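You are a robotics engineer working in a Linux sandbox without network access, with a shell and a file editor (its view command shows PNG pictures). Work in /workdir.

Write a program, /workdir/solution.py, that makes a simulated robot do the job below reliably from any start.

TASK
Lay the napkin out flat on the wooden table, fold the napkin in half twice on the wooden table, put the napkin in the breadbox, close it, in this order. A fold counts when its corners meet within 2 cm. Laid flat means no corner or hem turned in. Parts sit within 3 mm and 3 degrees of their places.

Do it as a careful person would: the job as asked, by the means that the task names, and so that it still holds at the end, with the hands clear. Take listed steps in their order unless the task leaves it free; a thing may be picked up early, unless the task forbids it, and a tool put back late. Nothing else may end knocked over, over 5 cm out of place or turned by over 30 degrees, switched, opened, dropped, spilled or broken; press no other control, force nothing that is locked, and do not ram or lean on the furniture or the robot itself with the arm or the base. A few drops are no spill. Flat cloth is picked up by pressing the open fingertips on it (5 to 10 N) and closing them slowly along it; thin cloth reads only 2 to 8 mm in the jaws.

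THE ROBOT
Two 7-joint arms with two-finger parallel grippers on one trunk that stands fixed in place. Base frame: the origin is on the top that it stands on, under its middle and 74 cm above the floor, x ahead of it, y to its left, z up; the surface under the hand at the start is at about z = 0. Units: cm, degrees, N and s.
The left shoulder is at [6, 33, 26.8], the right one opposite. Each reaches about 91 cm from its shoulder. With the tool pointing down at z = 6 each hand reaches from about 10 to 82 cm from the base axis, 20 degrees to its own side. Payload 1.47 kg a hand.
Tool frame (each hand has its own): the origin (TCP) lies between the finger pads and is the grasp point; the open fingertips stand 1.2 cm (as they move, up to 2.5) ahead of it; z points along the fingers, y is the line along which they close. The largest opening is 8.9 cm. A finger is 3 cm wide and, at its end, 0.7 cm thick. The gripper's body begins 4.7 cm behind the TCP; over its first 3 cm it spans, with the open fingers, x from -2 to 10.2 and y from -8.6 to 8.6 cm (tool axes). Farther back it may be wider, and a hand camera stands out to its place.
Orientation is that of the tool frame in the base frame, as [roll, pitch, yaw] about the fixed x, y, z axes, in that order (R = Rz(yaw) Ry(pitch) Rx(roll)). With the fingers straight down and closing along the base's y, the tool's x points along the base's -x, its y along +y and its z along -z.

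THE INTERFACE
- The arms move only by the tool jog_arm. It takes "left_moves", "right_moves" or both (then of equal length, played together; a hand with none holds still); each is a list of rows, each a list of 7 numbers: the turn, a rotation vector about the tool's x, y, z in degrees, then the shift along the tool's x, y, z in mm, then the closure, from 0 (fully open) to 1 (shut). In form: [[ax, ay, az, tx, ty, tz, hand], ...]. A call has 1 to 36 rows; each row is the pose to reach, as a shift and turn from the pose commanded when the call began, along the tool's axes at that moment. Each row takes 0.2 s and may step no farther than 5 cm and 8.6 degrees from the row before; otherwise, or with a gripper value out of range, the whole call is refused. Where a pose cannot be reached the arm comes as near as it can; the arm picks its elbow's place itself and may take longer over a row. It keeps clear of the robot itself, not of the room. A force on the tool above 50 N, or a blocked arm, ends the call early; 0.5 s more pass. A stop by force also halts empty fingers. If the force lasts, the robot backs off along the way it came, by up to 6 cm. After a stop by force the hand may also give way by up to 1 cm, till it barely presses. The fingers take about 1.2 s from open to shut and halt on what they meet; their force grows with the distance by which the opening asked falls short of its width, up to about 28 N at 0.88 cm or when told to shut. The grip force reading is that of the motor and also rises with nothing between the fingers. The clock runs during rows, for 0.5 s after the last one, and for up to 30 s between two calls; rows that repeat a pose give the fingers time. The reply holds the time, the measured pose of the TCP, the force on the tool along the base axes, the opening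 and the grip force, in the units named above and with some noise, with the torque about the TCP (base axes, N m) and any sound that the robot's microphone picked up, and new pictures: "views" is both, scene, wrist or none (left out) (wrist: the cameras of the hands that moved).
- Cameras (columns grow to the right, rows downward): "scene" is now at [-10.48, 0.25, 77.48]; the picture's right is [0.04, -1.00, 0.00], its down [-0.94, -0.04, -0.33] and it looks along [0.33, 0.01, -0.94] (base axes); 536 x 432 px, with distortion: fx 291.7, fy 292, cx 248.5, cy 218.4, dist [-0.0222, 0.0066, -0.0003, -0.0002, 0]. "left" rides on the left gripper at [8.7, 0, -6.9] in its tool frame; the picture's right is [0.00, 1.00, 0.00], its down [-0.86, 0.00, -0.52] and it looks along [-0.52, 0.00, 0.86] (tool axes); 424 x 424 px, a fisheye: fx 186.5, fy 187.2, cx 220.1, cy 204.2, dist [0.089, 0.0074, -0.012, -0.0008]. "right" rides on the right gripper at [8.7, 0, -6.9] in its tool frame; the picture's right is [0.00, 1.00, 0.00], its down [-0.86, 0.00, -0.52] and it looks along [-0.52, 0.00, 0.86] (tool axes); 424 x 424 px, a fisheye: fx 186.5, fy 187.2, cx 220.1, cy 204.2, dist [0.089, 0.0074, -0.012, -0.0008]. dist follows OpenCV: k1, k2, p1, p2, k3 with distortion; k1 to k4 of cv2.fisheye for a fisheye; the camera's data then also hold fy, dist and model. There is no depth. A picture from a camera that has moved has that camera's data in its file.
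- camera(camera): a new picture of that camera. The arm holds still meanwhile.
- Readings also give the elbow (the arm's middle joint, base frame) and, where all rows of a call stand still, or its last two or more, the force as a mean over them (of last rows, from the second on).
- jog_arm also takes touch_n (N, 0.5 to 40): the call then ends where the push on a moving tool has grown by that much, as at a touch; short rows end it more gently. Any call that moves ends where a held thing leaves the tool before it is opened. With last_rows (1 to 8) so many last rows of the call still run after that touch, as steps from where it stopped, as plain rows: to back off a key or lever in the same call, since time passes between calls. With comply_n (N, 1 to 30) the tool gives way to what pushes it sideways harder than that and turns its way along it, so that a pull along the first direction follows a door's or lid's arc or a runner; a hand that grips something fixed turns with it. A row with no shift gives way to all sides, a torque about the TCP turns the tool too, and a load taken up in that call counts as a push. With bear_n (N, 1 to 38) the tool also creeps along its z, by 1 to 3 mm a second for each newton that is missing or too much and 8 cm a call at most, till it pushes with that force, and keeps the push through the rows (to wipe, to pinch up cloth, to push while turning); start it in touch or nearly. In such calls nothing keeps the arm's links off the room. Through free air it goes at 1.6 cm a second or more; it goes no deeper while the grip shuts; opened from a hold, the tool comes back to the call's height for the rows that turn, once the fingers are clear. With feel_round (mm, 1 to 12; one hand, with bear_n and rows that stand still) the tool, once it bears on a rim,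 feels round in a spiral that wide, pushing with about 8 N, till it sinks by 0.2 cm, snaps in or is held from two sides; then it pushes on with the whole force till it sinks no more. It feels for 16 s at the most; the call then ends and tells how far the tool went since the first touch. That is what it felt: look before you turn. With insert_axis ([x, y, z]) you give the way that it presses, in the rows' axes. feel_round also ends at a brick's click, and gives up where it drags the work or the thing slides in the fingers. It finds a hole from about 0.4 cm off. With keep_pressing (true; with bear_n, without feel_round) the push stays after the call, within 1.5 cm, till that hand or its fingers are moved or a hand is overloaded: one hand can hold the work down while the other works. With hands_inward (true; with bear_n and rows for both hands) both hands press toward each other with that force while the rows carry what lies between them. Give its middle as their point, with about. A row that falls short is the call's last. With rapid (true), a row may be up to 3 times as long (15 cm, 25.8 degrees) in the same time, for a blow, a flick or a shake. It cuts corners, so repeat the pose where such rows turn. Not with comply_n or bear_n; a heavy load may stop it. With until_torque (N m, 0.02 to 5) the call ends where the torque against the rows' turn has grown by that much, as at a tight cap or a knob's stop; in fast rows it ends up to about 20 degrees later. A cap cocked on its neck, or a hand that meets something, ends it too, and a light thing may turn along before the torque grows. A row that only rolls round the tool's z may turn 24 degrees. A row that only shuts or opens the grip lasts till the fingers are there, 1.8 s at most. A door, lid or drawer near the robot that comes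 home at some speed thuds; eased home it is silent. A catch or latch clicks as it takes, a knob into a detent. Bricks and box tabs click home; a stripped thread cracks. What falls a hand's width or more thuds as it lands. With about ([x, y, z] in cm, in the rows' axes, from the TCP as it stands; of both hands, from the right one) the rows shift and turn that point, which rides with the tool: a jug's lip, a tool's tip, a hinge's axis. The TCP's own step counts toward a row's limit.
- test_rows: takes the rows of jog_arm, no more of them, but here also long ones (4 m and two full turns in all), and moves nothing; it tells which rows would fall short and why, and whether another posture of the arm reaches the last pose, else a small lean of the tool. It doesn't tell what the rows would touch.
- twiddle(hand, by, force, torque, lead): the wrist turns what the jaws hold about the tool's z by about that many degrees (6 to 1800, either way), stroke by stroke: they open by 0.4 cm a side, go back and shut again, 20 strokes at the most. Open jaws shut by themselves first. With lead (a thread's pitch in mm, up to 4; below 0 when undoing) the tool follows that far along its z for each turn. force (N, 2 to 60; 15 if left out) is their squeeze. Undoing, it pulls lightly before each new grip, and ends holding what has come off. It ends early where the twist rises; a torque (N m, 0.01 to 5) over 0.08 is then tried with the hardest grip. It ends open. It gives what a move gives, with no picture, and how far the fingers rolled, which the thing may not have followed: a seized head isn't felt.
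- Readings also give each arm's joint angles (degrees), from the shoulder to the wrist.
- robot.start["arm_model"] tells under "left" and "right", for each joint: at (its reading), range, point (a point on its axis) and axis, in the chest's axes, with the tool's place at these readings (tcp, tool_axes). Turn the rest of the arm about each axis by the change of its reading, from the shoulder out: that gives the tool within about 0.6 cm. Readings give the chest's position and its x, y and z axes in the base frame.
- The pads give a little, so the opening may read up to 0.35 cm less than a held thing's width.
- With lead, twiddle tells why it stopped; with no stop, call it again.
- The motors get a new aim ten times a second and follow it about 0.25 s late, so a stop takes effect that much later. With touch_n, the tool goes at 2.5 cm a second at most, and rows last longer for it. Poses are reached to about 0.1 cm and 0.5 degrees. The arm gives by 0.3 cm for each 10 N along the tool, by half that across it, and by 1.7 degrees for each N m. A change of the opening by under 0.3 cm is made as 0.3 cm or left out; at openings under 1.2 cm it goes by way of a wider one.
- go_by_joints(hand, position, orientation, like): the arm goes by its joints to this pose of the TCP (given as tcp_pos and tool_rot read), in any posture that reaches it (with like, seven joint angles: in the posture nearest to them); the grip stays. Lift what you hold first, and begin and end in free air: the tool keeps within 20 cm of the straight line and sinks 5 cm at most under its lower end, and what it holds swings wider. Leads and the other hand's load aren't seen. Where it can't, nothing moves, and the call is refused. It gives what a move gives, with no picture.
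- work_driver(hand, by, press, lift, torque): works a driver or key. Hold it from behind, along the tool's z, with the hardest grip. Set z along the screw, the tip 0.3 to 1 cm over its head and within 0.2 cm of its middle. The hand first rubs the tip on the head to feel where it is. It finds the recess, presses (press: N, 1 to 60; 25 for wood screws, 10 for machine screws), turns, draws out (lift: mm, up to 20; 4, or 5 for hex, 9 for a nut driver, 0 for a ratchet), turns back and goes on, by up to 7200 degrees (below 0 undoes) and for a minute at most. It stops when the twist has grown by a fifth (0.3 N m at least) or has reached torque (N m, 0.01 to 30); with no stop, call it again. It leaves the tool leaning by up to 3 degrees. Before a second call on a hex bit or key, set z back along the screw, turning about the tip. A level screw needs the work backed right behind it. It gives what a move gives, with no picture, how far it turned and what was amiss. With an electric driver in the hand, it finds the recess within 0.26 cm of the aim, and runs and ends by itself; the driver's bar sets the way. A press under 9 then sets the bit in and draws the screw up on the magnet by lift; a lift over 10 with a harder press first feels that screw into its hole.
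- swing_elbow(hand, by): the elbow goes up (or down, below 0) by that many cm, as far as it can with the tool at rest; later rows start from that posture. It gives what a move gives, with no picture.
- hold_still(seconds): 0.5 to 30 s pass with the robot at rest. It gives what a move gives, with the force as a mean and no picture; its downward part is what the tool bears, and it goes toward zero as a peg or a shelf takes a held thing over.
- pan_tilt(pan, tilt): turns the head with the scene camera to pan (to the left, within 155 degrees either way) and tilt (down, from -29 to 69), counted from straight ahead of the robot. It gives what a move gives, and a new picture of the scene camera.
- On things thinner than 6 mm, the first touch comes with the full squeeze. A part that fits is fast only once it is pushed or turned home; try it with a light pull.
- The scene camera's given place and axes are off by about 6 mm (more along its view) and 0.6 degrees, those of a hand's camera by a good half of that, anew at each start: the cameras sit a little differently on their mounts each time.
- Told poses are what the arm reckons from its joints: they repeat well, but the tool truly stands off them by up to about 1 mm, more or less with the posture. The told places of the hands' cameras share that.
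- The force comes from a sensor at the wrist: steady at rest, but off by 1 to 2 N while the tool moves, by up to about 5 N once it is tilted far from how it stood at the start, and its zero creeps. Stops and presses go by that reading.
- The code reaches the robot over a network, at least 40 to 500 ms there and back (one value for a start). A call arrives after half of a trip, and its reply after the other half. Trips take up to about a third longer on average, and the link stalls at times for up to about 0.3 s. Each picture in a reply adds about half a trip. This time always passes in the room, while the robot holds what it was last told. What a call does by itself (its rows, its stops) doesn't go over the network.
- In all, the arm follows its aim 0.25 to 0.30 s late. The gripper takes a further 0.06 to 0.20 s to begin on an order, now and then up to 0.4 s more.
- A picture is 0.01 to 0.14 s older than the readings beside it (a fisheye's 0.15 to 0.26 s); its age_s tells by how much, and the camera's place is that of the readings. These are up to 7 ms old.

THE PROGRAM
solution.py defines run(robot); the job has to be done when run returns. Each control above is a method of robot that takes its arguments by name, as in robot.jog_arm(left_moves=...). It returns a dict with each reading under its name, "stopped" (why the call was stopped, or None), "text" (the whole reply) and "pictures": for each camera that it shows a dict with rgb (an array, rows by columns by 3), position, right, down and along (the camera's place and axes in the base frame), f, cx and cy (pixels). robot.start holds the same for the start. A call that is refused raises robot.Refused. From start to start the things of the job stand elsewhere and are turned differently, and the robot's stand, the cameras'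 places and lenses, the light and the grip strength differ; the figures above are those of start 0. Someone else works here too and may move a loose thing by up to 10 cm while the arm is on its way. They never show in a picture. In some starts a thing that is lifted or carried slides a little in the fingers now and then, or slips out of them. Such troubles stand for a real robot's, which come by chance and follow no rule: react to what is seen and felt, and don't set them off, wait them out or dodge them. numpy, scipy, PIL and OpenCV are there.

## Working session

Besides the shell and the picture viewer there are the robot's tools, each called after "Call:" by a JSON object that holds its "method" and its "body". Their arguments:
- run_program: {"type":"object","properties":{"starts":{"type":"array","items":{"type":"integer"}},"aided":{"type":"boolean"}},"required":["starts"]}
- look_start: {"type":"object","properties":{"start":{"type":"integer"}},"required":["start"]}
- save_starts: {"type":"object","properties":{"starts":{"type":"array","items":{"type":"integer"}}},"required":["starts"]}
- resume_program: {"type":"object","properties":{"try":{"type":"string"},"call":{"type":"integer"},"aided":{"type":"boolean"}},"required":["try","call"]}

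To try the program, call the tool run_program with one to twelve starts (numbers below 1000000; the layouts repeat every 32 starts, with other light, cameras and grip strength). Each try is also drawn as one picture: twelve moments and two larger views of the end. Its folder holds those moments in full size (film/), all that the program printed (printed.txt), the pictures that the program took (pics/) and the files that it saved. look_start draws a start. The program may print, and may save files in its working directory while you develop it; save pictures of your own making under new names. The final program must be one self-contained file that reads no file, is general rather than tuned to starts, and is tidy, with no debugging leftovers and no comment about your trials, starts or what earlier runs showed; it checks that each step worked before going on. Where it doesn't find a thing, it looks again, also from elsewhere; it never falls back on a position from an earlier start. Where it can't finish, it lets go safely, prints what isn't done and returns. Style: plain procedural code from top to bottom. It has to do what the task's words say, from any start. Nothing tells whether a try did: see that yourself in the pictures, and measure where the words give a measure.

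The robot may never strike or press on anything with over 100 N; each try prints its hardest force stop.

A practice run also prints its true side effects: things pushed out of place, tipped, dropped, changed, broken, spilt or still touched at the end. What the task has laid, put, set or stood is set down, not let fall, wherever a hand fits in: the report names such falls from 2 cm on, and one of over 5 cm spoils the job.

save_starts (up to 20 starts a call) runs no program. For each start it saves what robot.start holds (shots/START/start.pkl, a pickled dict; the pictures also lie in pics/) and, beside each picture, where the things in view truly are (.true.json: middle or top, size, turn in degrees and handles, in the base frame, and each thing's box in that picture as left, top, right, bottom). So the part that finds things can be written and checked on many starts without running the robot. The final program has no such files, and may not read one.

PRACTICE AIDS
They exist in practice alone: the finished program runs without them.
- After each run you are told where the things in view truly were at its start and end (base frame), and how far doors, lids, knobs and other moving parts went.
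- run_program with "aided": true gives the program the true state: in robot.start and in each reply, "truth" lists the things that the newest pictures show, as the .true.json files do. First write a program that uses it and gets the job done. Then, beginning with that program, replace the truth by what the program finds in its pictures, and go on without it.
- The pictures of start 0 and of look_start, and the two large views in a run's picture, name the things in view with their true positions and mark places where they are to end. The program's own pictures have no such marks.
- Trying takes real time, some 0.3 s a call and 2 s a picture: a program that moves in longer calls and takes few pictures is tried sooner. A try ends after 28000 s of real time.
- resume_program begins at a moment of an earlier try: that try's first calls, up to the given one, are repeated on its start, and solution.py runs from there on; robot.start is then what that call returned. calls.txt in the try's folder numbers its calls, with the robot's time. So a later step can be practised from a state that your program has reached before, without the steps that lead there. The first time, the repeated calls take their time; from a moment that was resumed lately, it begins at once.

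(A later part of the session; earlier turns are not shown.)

View /tmp/a.png

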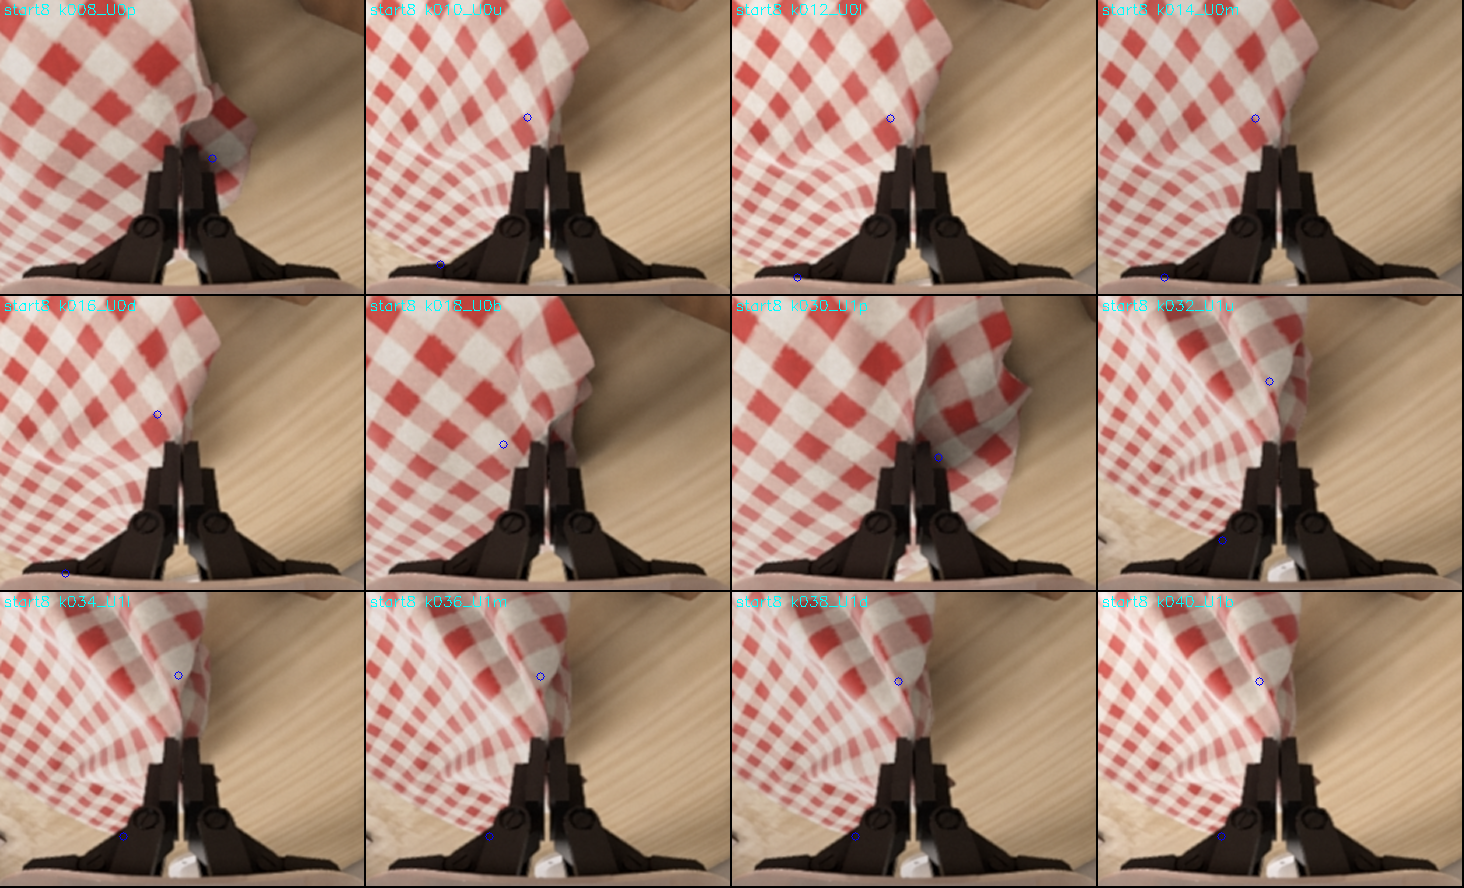

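```bash
cd /workdir/dev; ls; wc -l base.py vis.py vbox.py main.py; cat base.py
```

```text
base.py
base_v1.py
base_v4.py
brief.sh
build.sh
corner.py
e1.py
e2.py
e3.py
e4.py
e5.py
e6.py
e7.py
e8.py
e9.py
edit.py
flatv.py
hems.py
main.py
main_v1.py
main_v2.py
main_v3.py
main_v4.py
main_v5.py
mkres.py
mock.py
mock2.py
mock3.py
mock4.py
mont.py
pol.py
r1.py
r10.py
r11.py
r12.py
r2.py
r3.py
r4.py
r5.py
r6.py
r7.py
r8.py
r9.py
raw.py
res.py
stages.py
stg.py
t_edge.py
t_sq.py
tip.py
tools.py
vbox.py
vbox_v1.py
vis.py
x.py
  213 base.py
  163 vis.py
  139 vbox.py
  719 main.py
 1234 total
import time
import numpy as np
import cv2
from scipy.spatial.transform import Rotation as Rot

S = {}
np.set_printoptions(suppress=True, linewidth=200)


def log(*a):
    with open("log.txt", "a") as f:
        print(*a, file=f)

HANDS = ("left", "right")
BASE = {"left": np.array([6.0, 33.0]), "right": np.array([6.0, -33.0])}


def unit(deg):
    return np.array([np.cos(np.radians(deg)), np.sin(np.radians(deg))])


def angle(v):
    return float(np.degrees(np.arctan2(v[1], v[0])))


def wrap(a, period=360.0):
    return (a + period / 2) % period - period / 2


def rotation(pose):
    """pose = [x, y, z, cam, tx, ty]: cam is the bearing of the hand's camera from the fingers, (tx, ty) the lean of the hand's top in degrees."""
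    lean = Rot.from_rotvec([-pose[5], pose[4], 0.0], degrees=True)
    return (lean * Rot.from_euler("z", pose[3], degrees=True)).as_matrix() @ np.diag([1.0, -1.0, -1.0])


def P(xy, z, cam, lean=(0.0, 0.0)):
    return np.array([xy[0], xy[1], z, cam, lean[0], lean[1]], float)


def twist(h, xy, cam):
    return wrap(cam - angle(np.asarray(xy[:2]) - BASE[h]))


def note(r):
    S["n"] = S.get("n", -1) + 1
    if "time_s" in r:
        S["last"] = r
    for h in HANDS:
        if h + "_tcp_pos" in r:
            p = np.array(r[h + "_tcp_pos"], float)
            R = Rot.from_euler("xyz", r[h + "_tool_rot"], degrees=True).as_matrix()
            up = -R[:, 2]
            lean = up[:2] / (np.linalg.norm(up[:2]) + 1e-9) * np.degrees(np.arccos(np.clip(up[2], -1, 1)))
            cam = angle(Rot.from_rotvec([lean[1], -lean[0], 0.0], degrees=True).apply(R[:, 0]))
            tw = twist(h, p, cam)
            roll = r[h + "_joint angles"][6] * (1 if h == "left" else -1)
            S[h] = P(p, p[2], angle(p[:2] - BASE[h]) + roll + wrap(tw - roll), lean)
    if "truth" in r:
        tr = r["truth"]
        for t in (tr["things"] if isinstance(tr, dict) else tr):
            S.setdefault("truth", {})[t["name"]] = t
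    return r


def begin(robot):
    S["robot"] = robot
    note(robot.start)
    S["grip"] = {h: float(np.clip(1 - robot.start[h + "_grip_width"] / 8.9, 0, 1)) if robot.start[h + "_grip_force"] < 10 else 1.0 for h in HANDS}


def rows_for(h, poses, grips):
    p0, R0 = S[h][:3], rotation(S[h])
    return [[*map(float, Rot.from_matrix(R0.T @ rotation(q)).as_rotvec(degrees=True)), *map(float, R0.T @ (q[:3] - p0) * 10), float(g)] for q, g in zip(poses, grips)]


def play(paths, grips=None, views="none", **kw):
    n = len(next(iter(paths.values())))
    grips = grips or {}
    for i in range(0, n, 36):
        args = {}
        for h, poses in paths.items():
            g = np.broadcast_to(grips.get(h, S["grip"][h]), n)[i:i + 36]
            args[h + "_moves"] = rows_for(h, poses[i:i + 36], g)
            S["grip"][h] = float(g[-1])
        r = note(S["robot"].jog_arm(**args, views=views if i + 36 >= n else "none", **kw))
        if r["stopped"]:
            if "touch_n" not in kw:
                log("   STOPPED:", r["stopped"], *((h, S[h].round(0), r[h + "_elbow"], r[h + "_joint angles"]) for h in paths))
            break
    for h in paths:
        e = np.linalg.norm(S[h][:3] - paths[h][-1][:3])
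        if e > 0.6 and not r["stopped"] and "bear_n" not in kw:
            log("   SHORT", h, e, paths[h][-1].round(1), S[h].round(1), [l for l in r["text"].split("\n") if not l.startswith(("left_", "right_", "chest", "head", "time"))])
    return r


def between(h, a, b, t, curved):
    q = a + (b - a) * t
    if curved:
        u, v = a[:2] - BASE[h], b[:2] - BASE[h]
        q[:2] = BASE[h] + unit(angle(u) * (1 - t) + angle(v) * t) * (np.linalg.norm(u) * (1 - t) + np.linalg.norm(v) * t)
    return q


def off_the_wall(h, q):
    """Leans the hand away from its base where the elbow would else swing back to the wall behind the table."""
    out = q[:2] - BASE[h]
    more = np.arange(0.0, 40.0)
    c, s = unit(-q[4:] @ unit(angle(out)) - more)
    wr, wz = np.linalg.norm(out) - 24.7 * s - 7.6 * c, q[2] + 24.7 * c - 7.6 * s - 26.8
    d = np.clip(np.hypot(wr, wz), 14, 64.5)
    elbow = 29.8 * np.sin(np.arctan2(wr, wz) - np.arccos((29.8**2 + d * d - 35.1**2) / (2 * 29.8 * d)))
    behind = elbow * max(0.1, unit(max(0, abs(angle(out)) - 25))[0])
    return q + np.r_[0, 0, 0, 0, unit(angle(out)) * np.interp(S.get("edge", 60) - 75, np.maximum.accumulate(behind), more)]


def route(goals, step=4.0, turn=7.5, curved=False):
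    """Rows through each hand's poses, played together, none longer than step or turning more than turn."""
    goals = {h: (g if isinstance(g, list) else [g]) for h, g in goals.items()}
    paths = {h: [S[h]] for h in goals}
    for k in range(max(len(g) for g in goals.values())):
        fine = {}
        for h, g in goals.items():
            q = g[min(k, len(g) - 1)].copy()
            q[3] = angle(q[:2] - BASE[h]) + twist(h, q, q[3])
            fine[h] = np.array([paths[h][-1]] + [off_the_wall(h, between(h, paths[h][-1], q, t, curved)) for t in np.arange(1, 21) / 20])
        steps = np.diff(list(fine.values()), axis=1)
        cost = np.maximum(np.linalg.norm(steps[..., :3], axis=2) / step, np.linalg.norm(steps[..., 3:], axis=2) / turn).max(0)
        cost = np.r_[0, np.cumsum(cost + 1e-6)]
        for h in goals:
            paths[h] += [np.array([np.interp(c, cost, col) for col in fine[h].T]) for c in np.linspace(0, cost[-1], int(cost[-1]) + 2)[1:]]
    return {h: p[1:] for h, p in paths.items()}


def move(goals, step=4.0, turn=7.5, curved=False, **kw):
    return play(route(goals, step, turn, curved), **kw)


def shifted(h, dx=0.0, dy=0.0, dz=0.0):
    return S[h] + [dx, dy, dz, 0, 0, 0]


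def closure(width):
    return float(np.clip(1 - width / 8.9, 0, 1))


def show(tag, *hands):
    r = S["last"]
    log(f"[{tag}] call={S['n']} t={r.get('time_s')} real={time.time() - S.setdefault('t0', time.time()):.0f}")
    for h in hands:
        log("    ", h, S[h].round(1), *(f"{k}={r.get(h + '_' + k)}" for k in ("force", "moment", "grip_width", "elbow")))


def nap():
    t = S.get("truth", {}).get("napkin")
    if t:
        k = np.array(t["own_corners"])
        d = np.linalg.norm(k[:, None] - k, axis=2)[np.triu_indices(4, 1)]
        log("     napkin", t["own_corners"], t["lies_open"], t["top_z"], "apart", np.sort(d).round(1))
    return t


def lid_truth():
    for name in ("breadbox", "breadbox lid"):
        t = S.get("truth", {}).get(name)
        if t:
            log("     true", name, t.get("centre"), t.get("yaw"), t.get("tilt"), t.get("foot_top_z"))


def snap(cam, tag="pic"):
    pic = note(S["robot"].camera(camera=cam))["pictures"][cam]
    keep(pic, tag)
    return pic


def keep(pic, tag):
    import pickle
    pickle.dump({"pic": pic, "truth": S.get("truth"), "hands": {h: S[h] for h in HANDS}, "S": {k: S[k] for k in ("mount", "box", "lid", "edge") if k in S}}, open(f"k{S['n']:03d}_{tag}.pkl", "wb"))


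def air(h, xy, z, cam):
    """A pose that leans toward the arm's base as far as its reach needs."""
    out = np.asarray(xy[:2], float) - BASE[h]
    r = np.linalg.norm(out)
    for t in range(0, 85):
        c, s = unit(t)
        if np.hypot(r - 24.7 * s - 7.6 * c, z + 24.7 * c - 7.6 * s - 26.8) < 61:
            break
    return P(xy, z, cam, -out / r * t)


def posture(h, pose):
    """Joint angles near the pose with the elbow straight up."""
    out = pose[:2] - BASE[h]
    r = np.linalg.norm(out)
    t = -pose[4:] @ out / r
    c, s = unit(t)
    wr, wz = r - 24.7 * s - 7.6 * c, pose[2] + 24.7 * c - 7.6 * s - 26.8
    d = np.clip(np.hypot(wr, wz), 14, 64.5)
    j4 = 202.9 - np.degrees(np.arccos((29.8**2 + 35.1**2 - d * d) / (2 * 29.8 * 35.1)))
    j2 = np.degrees(np.arctan2(wr, wz) - np.arccos((29.8**2 + d * d - 35.1**2) / (2 * 29.8 * d))) - 10.2
    side = -1 if h == "left" else 1
    return [float(a) for a in (side * angle(out), j2, 0, j4, 0, 180 - j4 - j2 + t, -side * twist(h, pose, pose[3]))]


def swing(h, pose):
    try:
        r = note(S["robot"].go_by_joints(hand=h, position=[float(a) for a in pose[:3]], orientation=[float(a) for a in Rot.from_matrix(rotation(pose)).as_euler("xyz", degrees=True)], like=posture(h, pose)))
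        if r["stopped"]:
            log("   swing stopped", r["stopped"])
    except S["robot"].Refused as e:
        log("   swing refused", h, pose.round(1), e)
        move({h: pose})
```

```bash
cd /workdir/dev; cat main.py | head -420
```

```text
CLOTH, NEAR = 33.6, 23.0
TAIL, RIDGE = 1.2, 3.7
BITE = TAIL + RIDGE


SIDES = (("left", 1), ("right", -1))


class Trouble(Exception):
    pass


def at(q, z):
    return np.r_[q[:2], z, q[3:]]


def off(q, xy, dz=0.0):
    return q + np.r_[xy, dz, 0, 0, 0]


def width(h):
    return S["last"][h + "_grip_width"]


def picture(h, tag):
    pic = corrected(note(S["robot"].camera(camera=h))["pictures"][h], S["mount"][h])
    keep(pic, tag)
    return pic


def go(h, pose, grip=None):
    """Through free air to the pose; by the joints if the elbow has wandered or the turn is long."""
    joints = S["last"][h + "_joint angles"]
    if abs(joints[2]) > 40 or abs(joints[4]) > 50 or abs(twist(h, pose, pose[3]) - twist(h, S[h], S[h][3])) > 150:
        swing(h, pose)
    grips = None if grip is None else {h: grip}
    if move({h: [pose, pose]}, 4.5, 8.3, curved=True, grips=grips)["stopped"] or np.linalg.norm(S[h][:3] - pose[:3]) > 1.5:
        swing(h, pose)
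        if np.linalg.norm(S[h][:3] - pose[:3]) > 1.5:
            raise Trouble(f"the {h} hand can't get to {pose[:3].round()}")
        move({h: pose}, grips=grips)


def rise(z=14):
    """Lifts the low hands; the right one first comes out from under the left arm."""
    if S["right"][1] > 26:
        move({"right": at(off(S["right"], [3, 22 - S["right"][1]]), max(S["right"][2], 8))})
    low = {h: at(S[h], z) for h in HANDS if S[h][2] < z - 3}
    if low:
        move(low)


def park_right():
    pose = P([32, S["box"][1] - 4], 20, -45)
    if np.abs(S["right"] - pose).max() > 1.5:
        go("right", pose, 0)


def zone():
    """The free stretch of table between the box and the lid."""
    half = lambda q: SIDE / 2 * np.abs(unit(q[2])).sum()
    return S["box"][1] + half(S["box"]), S["lid"][1] - half(S["lid"])


def update_things(view):
    for name, top in (("box", RIM), ("lid", PLATE)):
        if np.linalg.norm(view["eye"][:2] - S[name][:2]) < 48:
            score, place = find_square(view, top, S[name])
            if score > 0.27:
                if np.linalg.norm(place[:2] - S[name][:2]) > 2:
                    log("   MOVED", name, S[name].round(1), place.round(1), round(score, 2))
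                S[name] = place


def look(tag, xy=None, z=27, cam=0):
    rise()
    park_right()
    go("left", P([37, zone()[0] + 20] if xy is None else xy, z, cam), 0)
    view = top_view(picture("left", tag), 0.4)
    show(tag); nap()
    return view


def survey_table():
    S["mount"] = {}
    move({"left": shifted("left", dz=0.2), "right": P([36, -16], 28, 150)}, grips={"left": 0, "right": 0})
    swing("right", P([34, -26], 24, -20))
    swing("left", P([40, 2], 30, 0))
    for h in HANDS:
        pic = snap(h, "mount")
        error, quality = mount_error(pic)
        log("mount", h, error.round(2), round(quality, 2))
        S["mount"][h] = error if quality > 0.25 else np.zeros(3)
    for y in (2, 50, 25, 65, -15):
        go("left", P([40, y], 30, 0))
        view = top_view(picture("left", "zone"), 0)
        for near in ([40, y - 16], [40, y + 6]):
            place = find_square(view, 3, find_square(view, 3, near)[1])[1]
            name = "lid" if find_knob(view, place, 7)[0] > 0.3 else "box"
            score, place = find_square(view, PLATE if name == "lid" else RIM, place)
            log("  square", name, round(score, 2), place.round(1))
            if score > 0.35 and name not in S:
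                S[name] = place
        if "edge" not in S and "box" in S and far_edge(view, S["box"][1] + 17, S["box"][1] + 42):
            S["edge"] = far_edge(view, S["box"][1] + 17, S["box"][1] + 42) - 0.8
        if cloth_mask(view).any():
            S["seen"] = outline(cloth_mask(view)).mean(0)
        if all(k in S for k in ("box", "lid", "edge")):
            log("  table", S["box"], S["lid"], S["edge"]); lid_truth()
            return True
    return False


def over(xy):
    """Where the left hand best looks down on a place from."""
    out = np.asarray(xy) - BASE["left"]
    if xy[1] > 42 and xy[0] < 28:
        return BASE["left"] + unit(min(angle(out), 85) - 5) * max(31, np.linalg.norm(out)), 22, min(angle(out), 85) + 65
    return np.array([np.clip(xy[0], 36, 45), max(xy[1], -20)]), 27, 0


def find_napkin(tag):
    """The rim of the napkin, from a view that shows as much of it as can be had."""
    best = None
    for place in (S.pop("seen", None), None, np.array([12.0, 58.0]), np.array([34.0, -10.0]), np.array([40.0, 55.0])):
        for _ in range(2):
            view = look(tag, *(() if place is None else over(place)))
            update_things(view)
            mask = cloth_mask(view)
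            if mask.sum() * RES**2 < 25:
                break
            rim = survey(view, mask)
            if best is None or rim["seen"].mean() > best["seen"].mean():
                best = rim
            if rim["seen"].mean() > 0.93:
                return rim
            place = (rim["rim"].min(0) + rim["rim"].max(0)) / 2
        if best is not None:
            return best
    raise Trouble("the napkin is not in sight")


def surface(xy):
    """Height of what lies under a fingertip here, or None where a finger can't press."""
    for name, inner, top in (("box", SIDE / 2 - 3, 0.6), ("lid", SIDE / 2 + 1, PLATE)):
        d = np.abs(np.array([unit(S[name][2]), unit(S[name][2] + 90)]) @ (xy - S[name][:2])).max()
        if d < inner:
            return None if name == "lid" and d < 5 else top
        if name == "box" and d < SIDE / 2 + 2:
            return None
    return None if xy[0] > S["edge"] + 0.3 else 0.0


def can_pinch(h, tip, out):
    xy = tip - BITE * unit(out)
    heights = [surface(xy), surface(tip - unit(out) * TAIL)]
    clear = np.linalg.norm(xy) > 14 and (np.linalg.norm(xy - BASE["right"]) > 20 if h == "left" else xy[1] < 27)
    return None not in heights and heights[0] == heights[1] and 19.5 < np.linalg.norm(xy - BASE[h]) < 73 and clear


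def hold(h, xy, z, cam):
    """Like air, within the wrist's range; a hand leans away from its own base when close to it, the right one also from the left arm."""
    roll = twist(h, S[h], S[h][3]) + wrap(twist(h, xy, cam) - twist(h, S[h], S[h][3]))
    out = xy - BASE[h]
    pose = air(h, xy, z, angle(out) + np.clip(roll, -166, 166))
    pose[4:] += unit(angle(out)) * 2.4 * max(0, NEAR - np.hypot(np.linalg.norm(out), z - 3))
    if h == "right" and xy[0] < 36:
        pose[5] = min(pose[5], -np.clip(xy[1] - 26, 0, 10))
    return pose


def reach_down(spots, opening, rolls=None):
    """Brings each hand just over its spot, given with its camera's bearing; it leans only so that both fingertips stay level."""
    poses, close = {}, len(spots) == 2 and np.linalg.norm(spots["left"][0] - spots["right"][0]) < 16
    for h, (xy, cam) in spots.items():
        out = xy - BASE[h]
        lean = air(h, xy, 3, cam)[4:] + out / np.linalg.norm(out) * 2.4 * max(0, NEAR - np.linalg.norm(out))
        share = lean @ unit(cam) / (np.linalg.norm(lean) + 1e-9)
        poses[h] = P(xy, (surface(xy) or 0) + 3.2, cam, unit(cam) * (np.linalg.norm(lean) * share / max(share**2, 0.4) + 8 * (close and h == "left")) + (rolls[h] if rolls else 0))
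    if len(spots) == 2 or "left" in spots:
        rise(11)
    for h in HANDS:
        if h in poses:
            go(h, at(poses[h], 11), closure(opening))
    move({h: at(q, 7.5) for h, q in poses.items()})
    move(poses, 1.0, touch_n=10)
    if any(np.linalg.norm(S[h][:3] - q[:3]) > 1.2 for h, q in poses.items()):
        show("short", *poses)
        raise Trouble("a hand could not get down to the napkin")


def press(hands, force, half):
    """Presses the fingertips down, half apart from the middle, and rolls each hand until both of its fingers bear."""
    rest, roll = S["last"], dict.fromkeys(hands, 0.0)
    for rows in (6, 3, 3, 3, 3):
        r = play({h: [S[h] + np.r_[0, 0, 0, 0, roll[h] * unit(S[h][3] + 90)]] * rows for h in hands}, bear_n=force)
        shares = {}
        for h in hands:
            f, m = (np.subtract(r[h + key], rest[h + key]) for key in ("_force", "_moment"))
            shares[h] = (100 * np.array([-m[1], m[0]]) - 2.3 * f[:2]) @ unit(S[h][3] + 90) / max(f[2], 3) / half
            roll[h] = -2.8 / half * np.clip(shares[h], -1, 1)
        log("     press", *(f"{h} {shares[h]:.2f} z {S[h][2]:.2f}" for h in hands))
        if max(map(abs, shares.values())) < 0.45:
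            break


def pinch(tips, ridge=RIDGE, tail=TAIL, force=8, step=0.0):
    """tips: for each hand, a tip of the cloth, the bearing in which it points, and the bearing of the hand's camera. The outer finger presses on the tip and draws it to the inner one."""
    reach_down({h: (xy - unit(out) * (tail + ridge / 2), cam) for h, (xy, out, cam) in tips.items()}, ridge, {h: unit(tips[h][1]) * np.degrees(step / ridge) for h in tips})
    press(tips, force, ridge / 2 + 0.35)
    widths = list(np.linspace(ridge, 0, 9)[1:]) + [0]
    play({h: [off(S[h], -unit(tips[h][1]) * (ridge - w) * 0.45) for w in widths] for h in tips}, grips={h: [closure(w) for w in widths] for h in tips}, bear_n=force)
    show("pinch", *tips)
    S["out"].update({h: tips[h][1] - S[h][3] for h in tips})
    if any(width(h) < 0.1 for h in tips):
        nap()
        raise Trouble("a pinch came up empty")


def outward(h):
    """The bearing of the tip that this hand holds."""
    return S[h][3] + S["out"][h]


def peek(tag, hands=HANDS):
    if S.get("peek"):
        for h in hands:
            picture(h, tag + h[0])
        t = nap()
        if t:
            k = np.array(t["own_corners"])
            for h in HANDS:
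                if S["grip"][h] > 0.97:
                    d = np.linalg.norm(k - (S[h][:3] + 2.5 * rotation(S[h])[:, 2]), axis=1)
                    log("     tail", tag, h, "corner", d.argmin(), np.sort(d)[:2].round(1), "width", width(h))


def carry(goals, step=4.0, **kw):
    r = move(goals, step, **kw)
    if (r["stopped"] and "touch_n" not in kw) or any(width(h) < 0.05 for h in goals):
        show("lost", *goals)
        raise Trouble("the napkin was lost or a hand was stopped")


def let_go(hands, opening=3.0):
    play({h: [S[h]] for h in hands}, grips={h: closure(opening) for h in hands})


def unpinch(hands, opening=RIDGE + 1.2, force=4):
    """The pinch in reverse: presses the fingertips down and draws the ridge flat."""
    play({h: [S[h]] * 5 for h in hands}, bear_n=force)
    widths = [0] + list(np.linspace(0, opening, 9)[1:]) + [opening]
    play({h: [off(S[h], unit(outward(h)) * w * 0.47) for w in widths] for h in hands}, grips={h: [closure(w) for w in widths] for h in hands}, bear_n=force)
    show("unpinched", *hands)
    move({h: shifted(h, dz=9) for h in hands}, step=2.5)


def stroke(outs):
    """Pins the cloth with one finger and strokes it flat with the other."""
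    widths = [0.4] * 5 + list(np.linspace(0.4, 6.4, 8)[1:]) + [6.4]
    play({h: [off(S[h], unit(outs[h]) * (w - 0.4) * 0.5) for w in widths] for h in outs}, grips={h: [closure(w) for w in widths] for h in outs}, bear_n=3)
    move({h: shifted(h, dz=5) for h in outs}, step=2.5)
    if S.get("peek"):
        picture("right", "s"); picture("left", "s"); nap()


def recover():
    """Sets down whatever is still held and opens the hands."""
    held = [h for h in HANDS if S["grip"][h] > 0.97 and width(h) > 0.1]
    if any(S[h][2] > 7 for h in held):
        h = held[0]
        let_go([other for other in HANDS if other != h])
        if h == "left":
            move({"right": shifted("right", dy=-8, dz=max(0, 14 - S["right"][2]))})
            park_right()
            draw_in()
        else:
            move({"left": shifted("left", dy=8, dz=max(0, 14 - S["left"][2]))})
            go("left", P([42, zone()[0] + 52], 24, 0))
            y, cam = zone()[0] + 14, S[h][3]
            move({h: [air(h, [S["edge"] + dx, y], z, cam) for dx, z in ((-14, 42), (3, 38), (3, 26), (-8, 15), (-36, 4.5))]})
    elif held and max(S[h][2] for h in held) < 3.6:
        unpinch(held)
    let_go(HANDS)


def cam_for(h, tip, out):
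    """The camera's bearing for a pinch: the one that keeps it ahead of the hands in the carry, if the wrist allows."""
    cam = out - 90 * dict(SIDES)[h]
    return cam if abs(twist(h, tip, cam)) < 150 else cam + 180


def lift(z):
    """The left hand's way up with what it holds, clear of its own shoulder."""
    q = S["left"]
    out = q[:2] - BASE["left"]
    return [at(q, min(q[2] + 10, z)), air("left", BASE["left"] + unit(angle(out)) * np.clip(np.linalg.norm(out), 34, 45), z, q[3])]


def draw_in():
    """Hangs what the left hand holds over the table's far edge and draws it in, so that its lowest corner comes to lie free."""
    h, y0 = "left", zone()[0]
    start, end = np.array([S["edge"] + 4, y0 + 36]), np.array([S["edge"] - 37, y0 + 5.5])
    carry({h: lift(47) + [air(h, start, 45, 10)]}, 4.5, curved=True)
    carry({h: [air(h, start + (end - start) * t, z, 10 - 50 * t) for t, z in ((0, 28), (0.25, 17), (0.6, 9), (1, 4.5))]}, 4)
    S["used"] = S["used"][:1] + [end]


def drape(tip, out):
    pinch({"left": (tip, out, cam_for("left", tip, out))}, 4.6); peek("p", ["left"])
    S["used"] = [tip]
    draw_in()
    let_go(["left"])


def abreast(mid, z, line, gap, cams):
    """Both hands on a line of this bearing from the right one to the left one."""
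    return {h: hold(h, mid + side * unit(line) * gap / 2, z, cams[h]) + np.r_[0, 0, 0, 0, unit(cams[h]) * 9 * (gap < 16 and h == "left")] for h, side in (("left", 1), ("right", -1))}


def together(*stages):
    return {h: [s[h] for s in stages] for h in HANDS}


def span():
    """The middle between the hands, the bearing from the right one to the left one, and their distance."""
    d = S["left"][:2] - S["right"][:2]
    return S["right"][:2] + d / 2, angle(d), np.linalg.norm(d)


def middle():
    """Where the napkin is laid out: along the far edge, with all its corners in reach."""
    return np.array([S["edge"] - 17.8, max(zone()[0] + 20, min(33, 33 - 1.6 * (S["edge"] - 54.3)))])


def spread(side, skews, widest=0.0):
    """Hangs the napkin between the hands, draws it taut up to the widest gap, and lays it out: toward the far edge (side 1) or from over it (side -1). skews: the bearings of the held tips from the held edge's outer side."""
    mid, line, gap = span()
    turns = {h: wrap(90 - 90 * side + side * s * skews[h] - outward(h)) for h, s in SIDES}
    cams = {h: S[h][3] for h in HANDS}
    stage = lambda xy, z, t, slack=0.4: abreast(np.array(xy), z, line + (90 - line) * t, gap - slack, {h: cams[h] + turns[h] * t for h in HANDS})
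    centre = middle()
    centre[1] = max(centre[1], zone()[0] + 5 + max(gap, widest) / 2)
    first = mid + 10 * side * unit(line + 90)
    first[0] = np.clip(first[0], 28, 46)
    high = np.array([S["edge"] - (24 if side > 0 else 12), centre[1]])
    carry(together(stage(mid, 7, 0), stage(first, 23, 0.5), stage(high, 35, 1)), 3)
    if widest > gap + 1:
        r = move(stage(high, 35, 1, gap - widest), 0.25, touch_n=2.5)
        log("   stretch", round(gap, 1), "to", round(span()[2], 1), "of", round(widest, 1), bool(r["stopped"])); show("taut", *HANDS)
        gap = span()[2] - 0.6 * bool(r["stopped"])
    end = centre + [side * (CLOTH / 2 - BITE * unit(np.mean(list(skews.values())))[0]), max(0, 13 - gap / 2)]
    end[0] = max(end[0], 22)
    hang = np.array([max(21.5, end[0] - 32) if side > 0 else S["edge"] + 3, end[1]])
    carry(together(stage(hang, 36, 1), stage(hang, 36, 1)), 3)
    show("hang", *HANDS); nap()
    path = ((0, 34.5), (0.08, 32.5), (0.22, 29.5), (0.53, 20), (0.84, 9)) if side > 0 else ((0, 25), (0.22, 17), (0.7, 8))
    carry(together(*[stage(hang + (end - hang) * t, z, 1) for t, z in path], stage(end - [side * 1.3, 0], 5, 1, 0.2), stage(end, 3.4, 1, 0), stage(end, 3.4, 1, 0)), 3)
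    show("down", *HANDS); peek("d", ["left"])
    unpinch(HANDS)


def corner_near(rim, guess, out, span=7.0):
    """Where the two edges that leave a corner meet, or None if they aren't seen."""
    normals, levels = [], []
    for side in (1, -1):
        t, n = unit(out + 180 + 45 * side), unit(out - 45 * side)
        s, d = (rim - guess) @ t, (rim - guess) @ n
        near = (s > 2.5) & (s < span) & (np.abs(d) < np.minimum(s - 0.5, 3.5))
        if near.sum() < 10:
            return None
        normals.append(n)
        levels.append(guess @ n + np.median(d[near]))
    return np.linalg.solve(normals, levels)


def rectangle(rim):
    """The corners of a roughly oblong rim by their bearings, its yaw, its four sides, and how far each corner's tip falls short."""
    if len(rim) < 100:
        raise Trouble("the napkin is not in sight")
    box = cv2.boxPoints(cv2.minAreaRect(rim.astype(np.float32))).astype(float)
    yaw = wrap(angle(box[1] - box[0]), 90)
    corners, short = {}, {}
    for out in (45, 135, -135, -45):
        c = box[np.argmax(box @ unit(out + yaw))]
        for _ in range(2):
            better = corner_near(rim, c, out + yaw, 9)
            c = c if better is None else better
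        corners[out], short[out] = c, c @ unit(out + yaw) - (rim @ unit(out + yaw)).max()
    c = np.array(list(corners.values()))
    sides = np.linalg.norm(c - np.roll(c, -1, 0), axis=1)
    area = cv2.contourArea(rim.astype(np.float32))
    dent = max(cv2.pointPolygonTest(c.astype(np.float32), tuple(map(float, p)), True) for p in rim[::3])
    log("   rect", {k: v.round(1).tolist() for k, v in corners.items()}, "yaw", round(yaw), "sides", sides.round(1), "short", np.round(list(short.values()), 1), "area", round(area), "dent", round(dent, 1))
    return {"corners": corners, "yaw": yaw, "sides": sides, "short": short, "area": area, "dent": dent}


def lies_open(r):
    return r["sides"].min() > CLOTH - 0.9 and r["area"] > 0.975 * CLOTH**2


def lies_well(r):
    """Whether the hands can get at it for the first fold."""
    return abs(r["yaw"]) < 20 and all(can_pinch(h, r["corners"][45 * s], 45 * s + r["yaw"]) for h, s in SIDES)


def assign(a, b):
    """The ways in which the two hands can take these two tips, each with the side to which the edge from a to b then faces."""
    for (right, left), side in (((a, b), 1), ((b, a), -1)):
        line = angle(left[0] - right[0])
        if -20 < line < 160 and can_pinch("right", *right) and can_pinch("left", *left):
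            yield {"right": right, "left": left}, side, abs(line - 90)


def best_hem(sv):
    """The best hem on the rim that the two hands can take: its score, their tips with the bearings for the pinches, the side to which it faces, and its length."""
    o, n = sv["rim"], len(sv["rim"])
    ends = tips(sv, 35)
```

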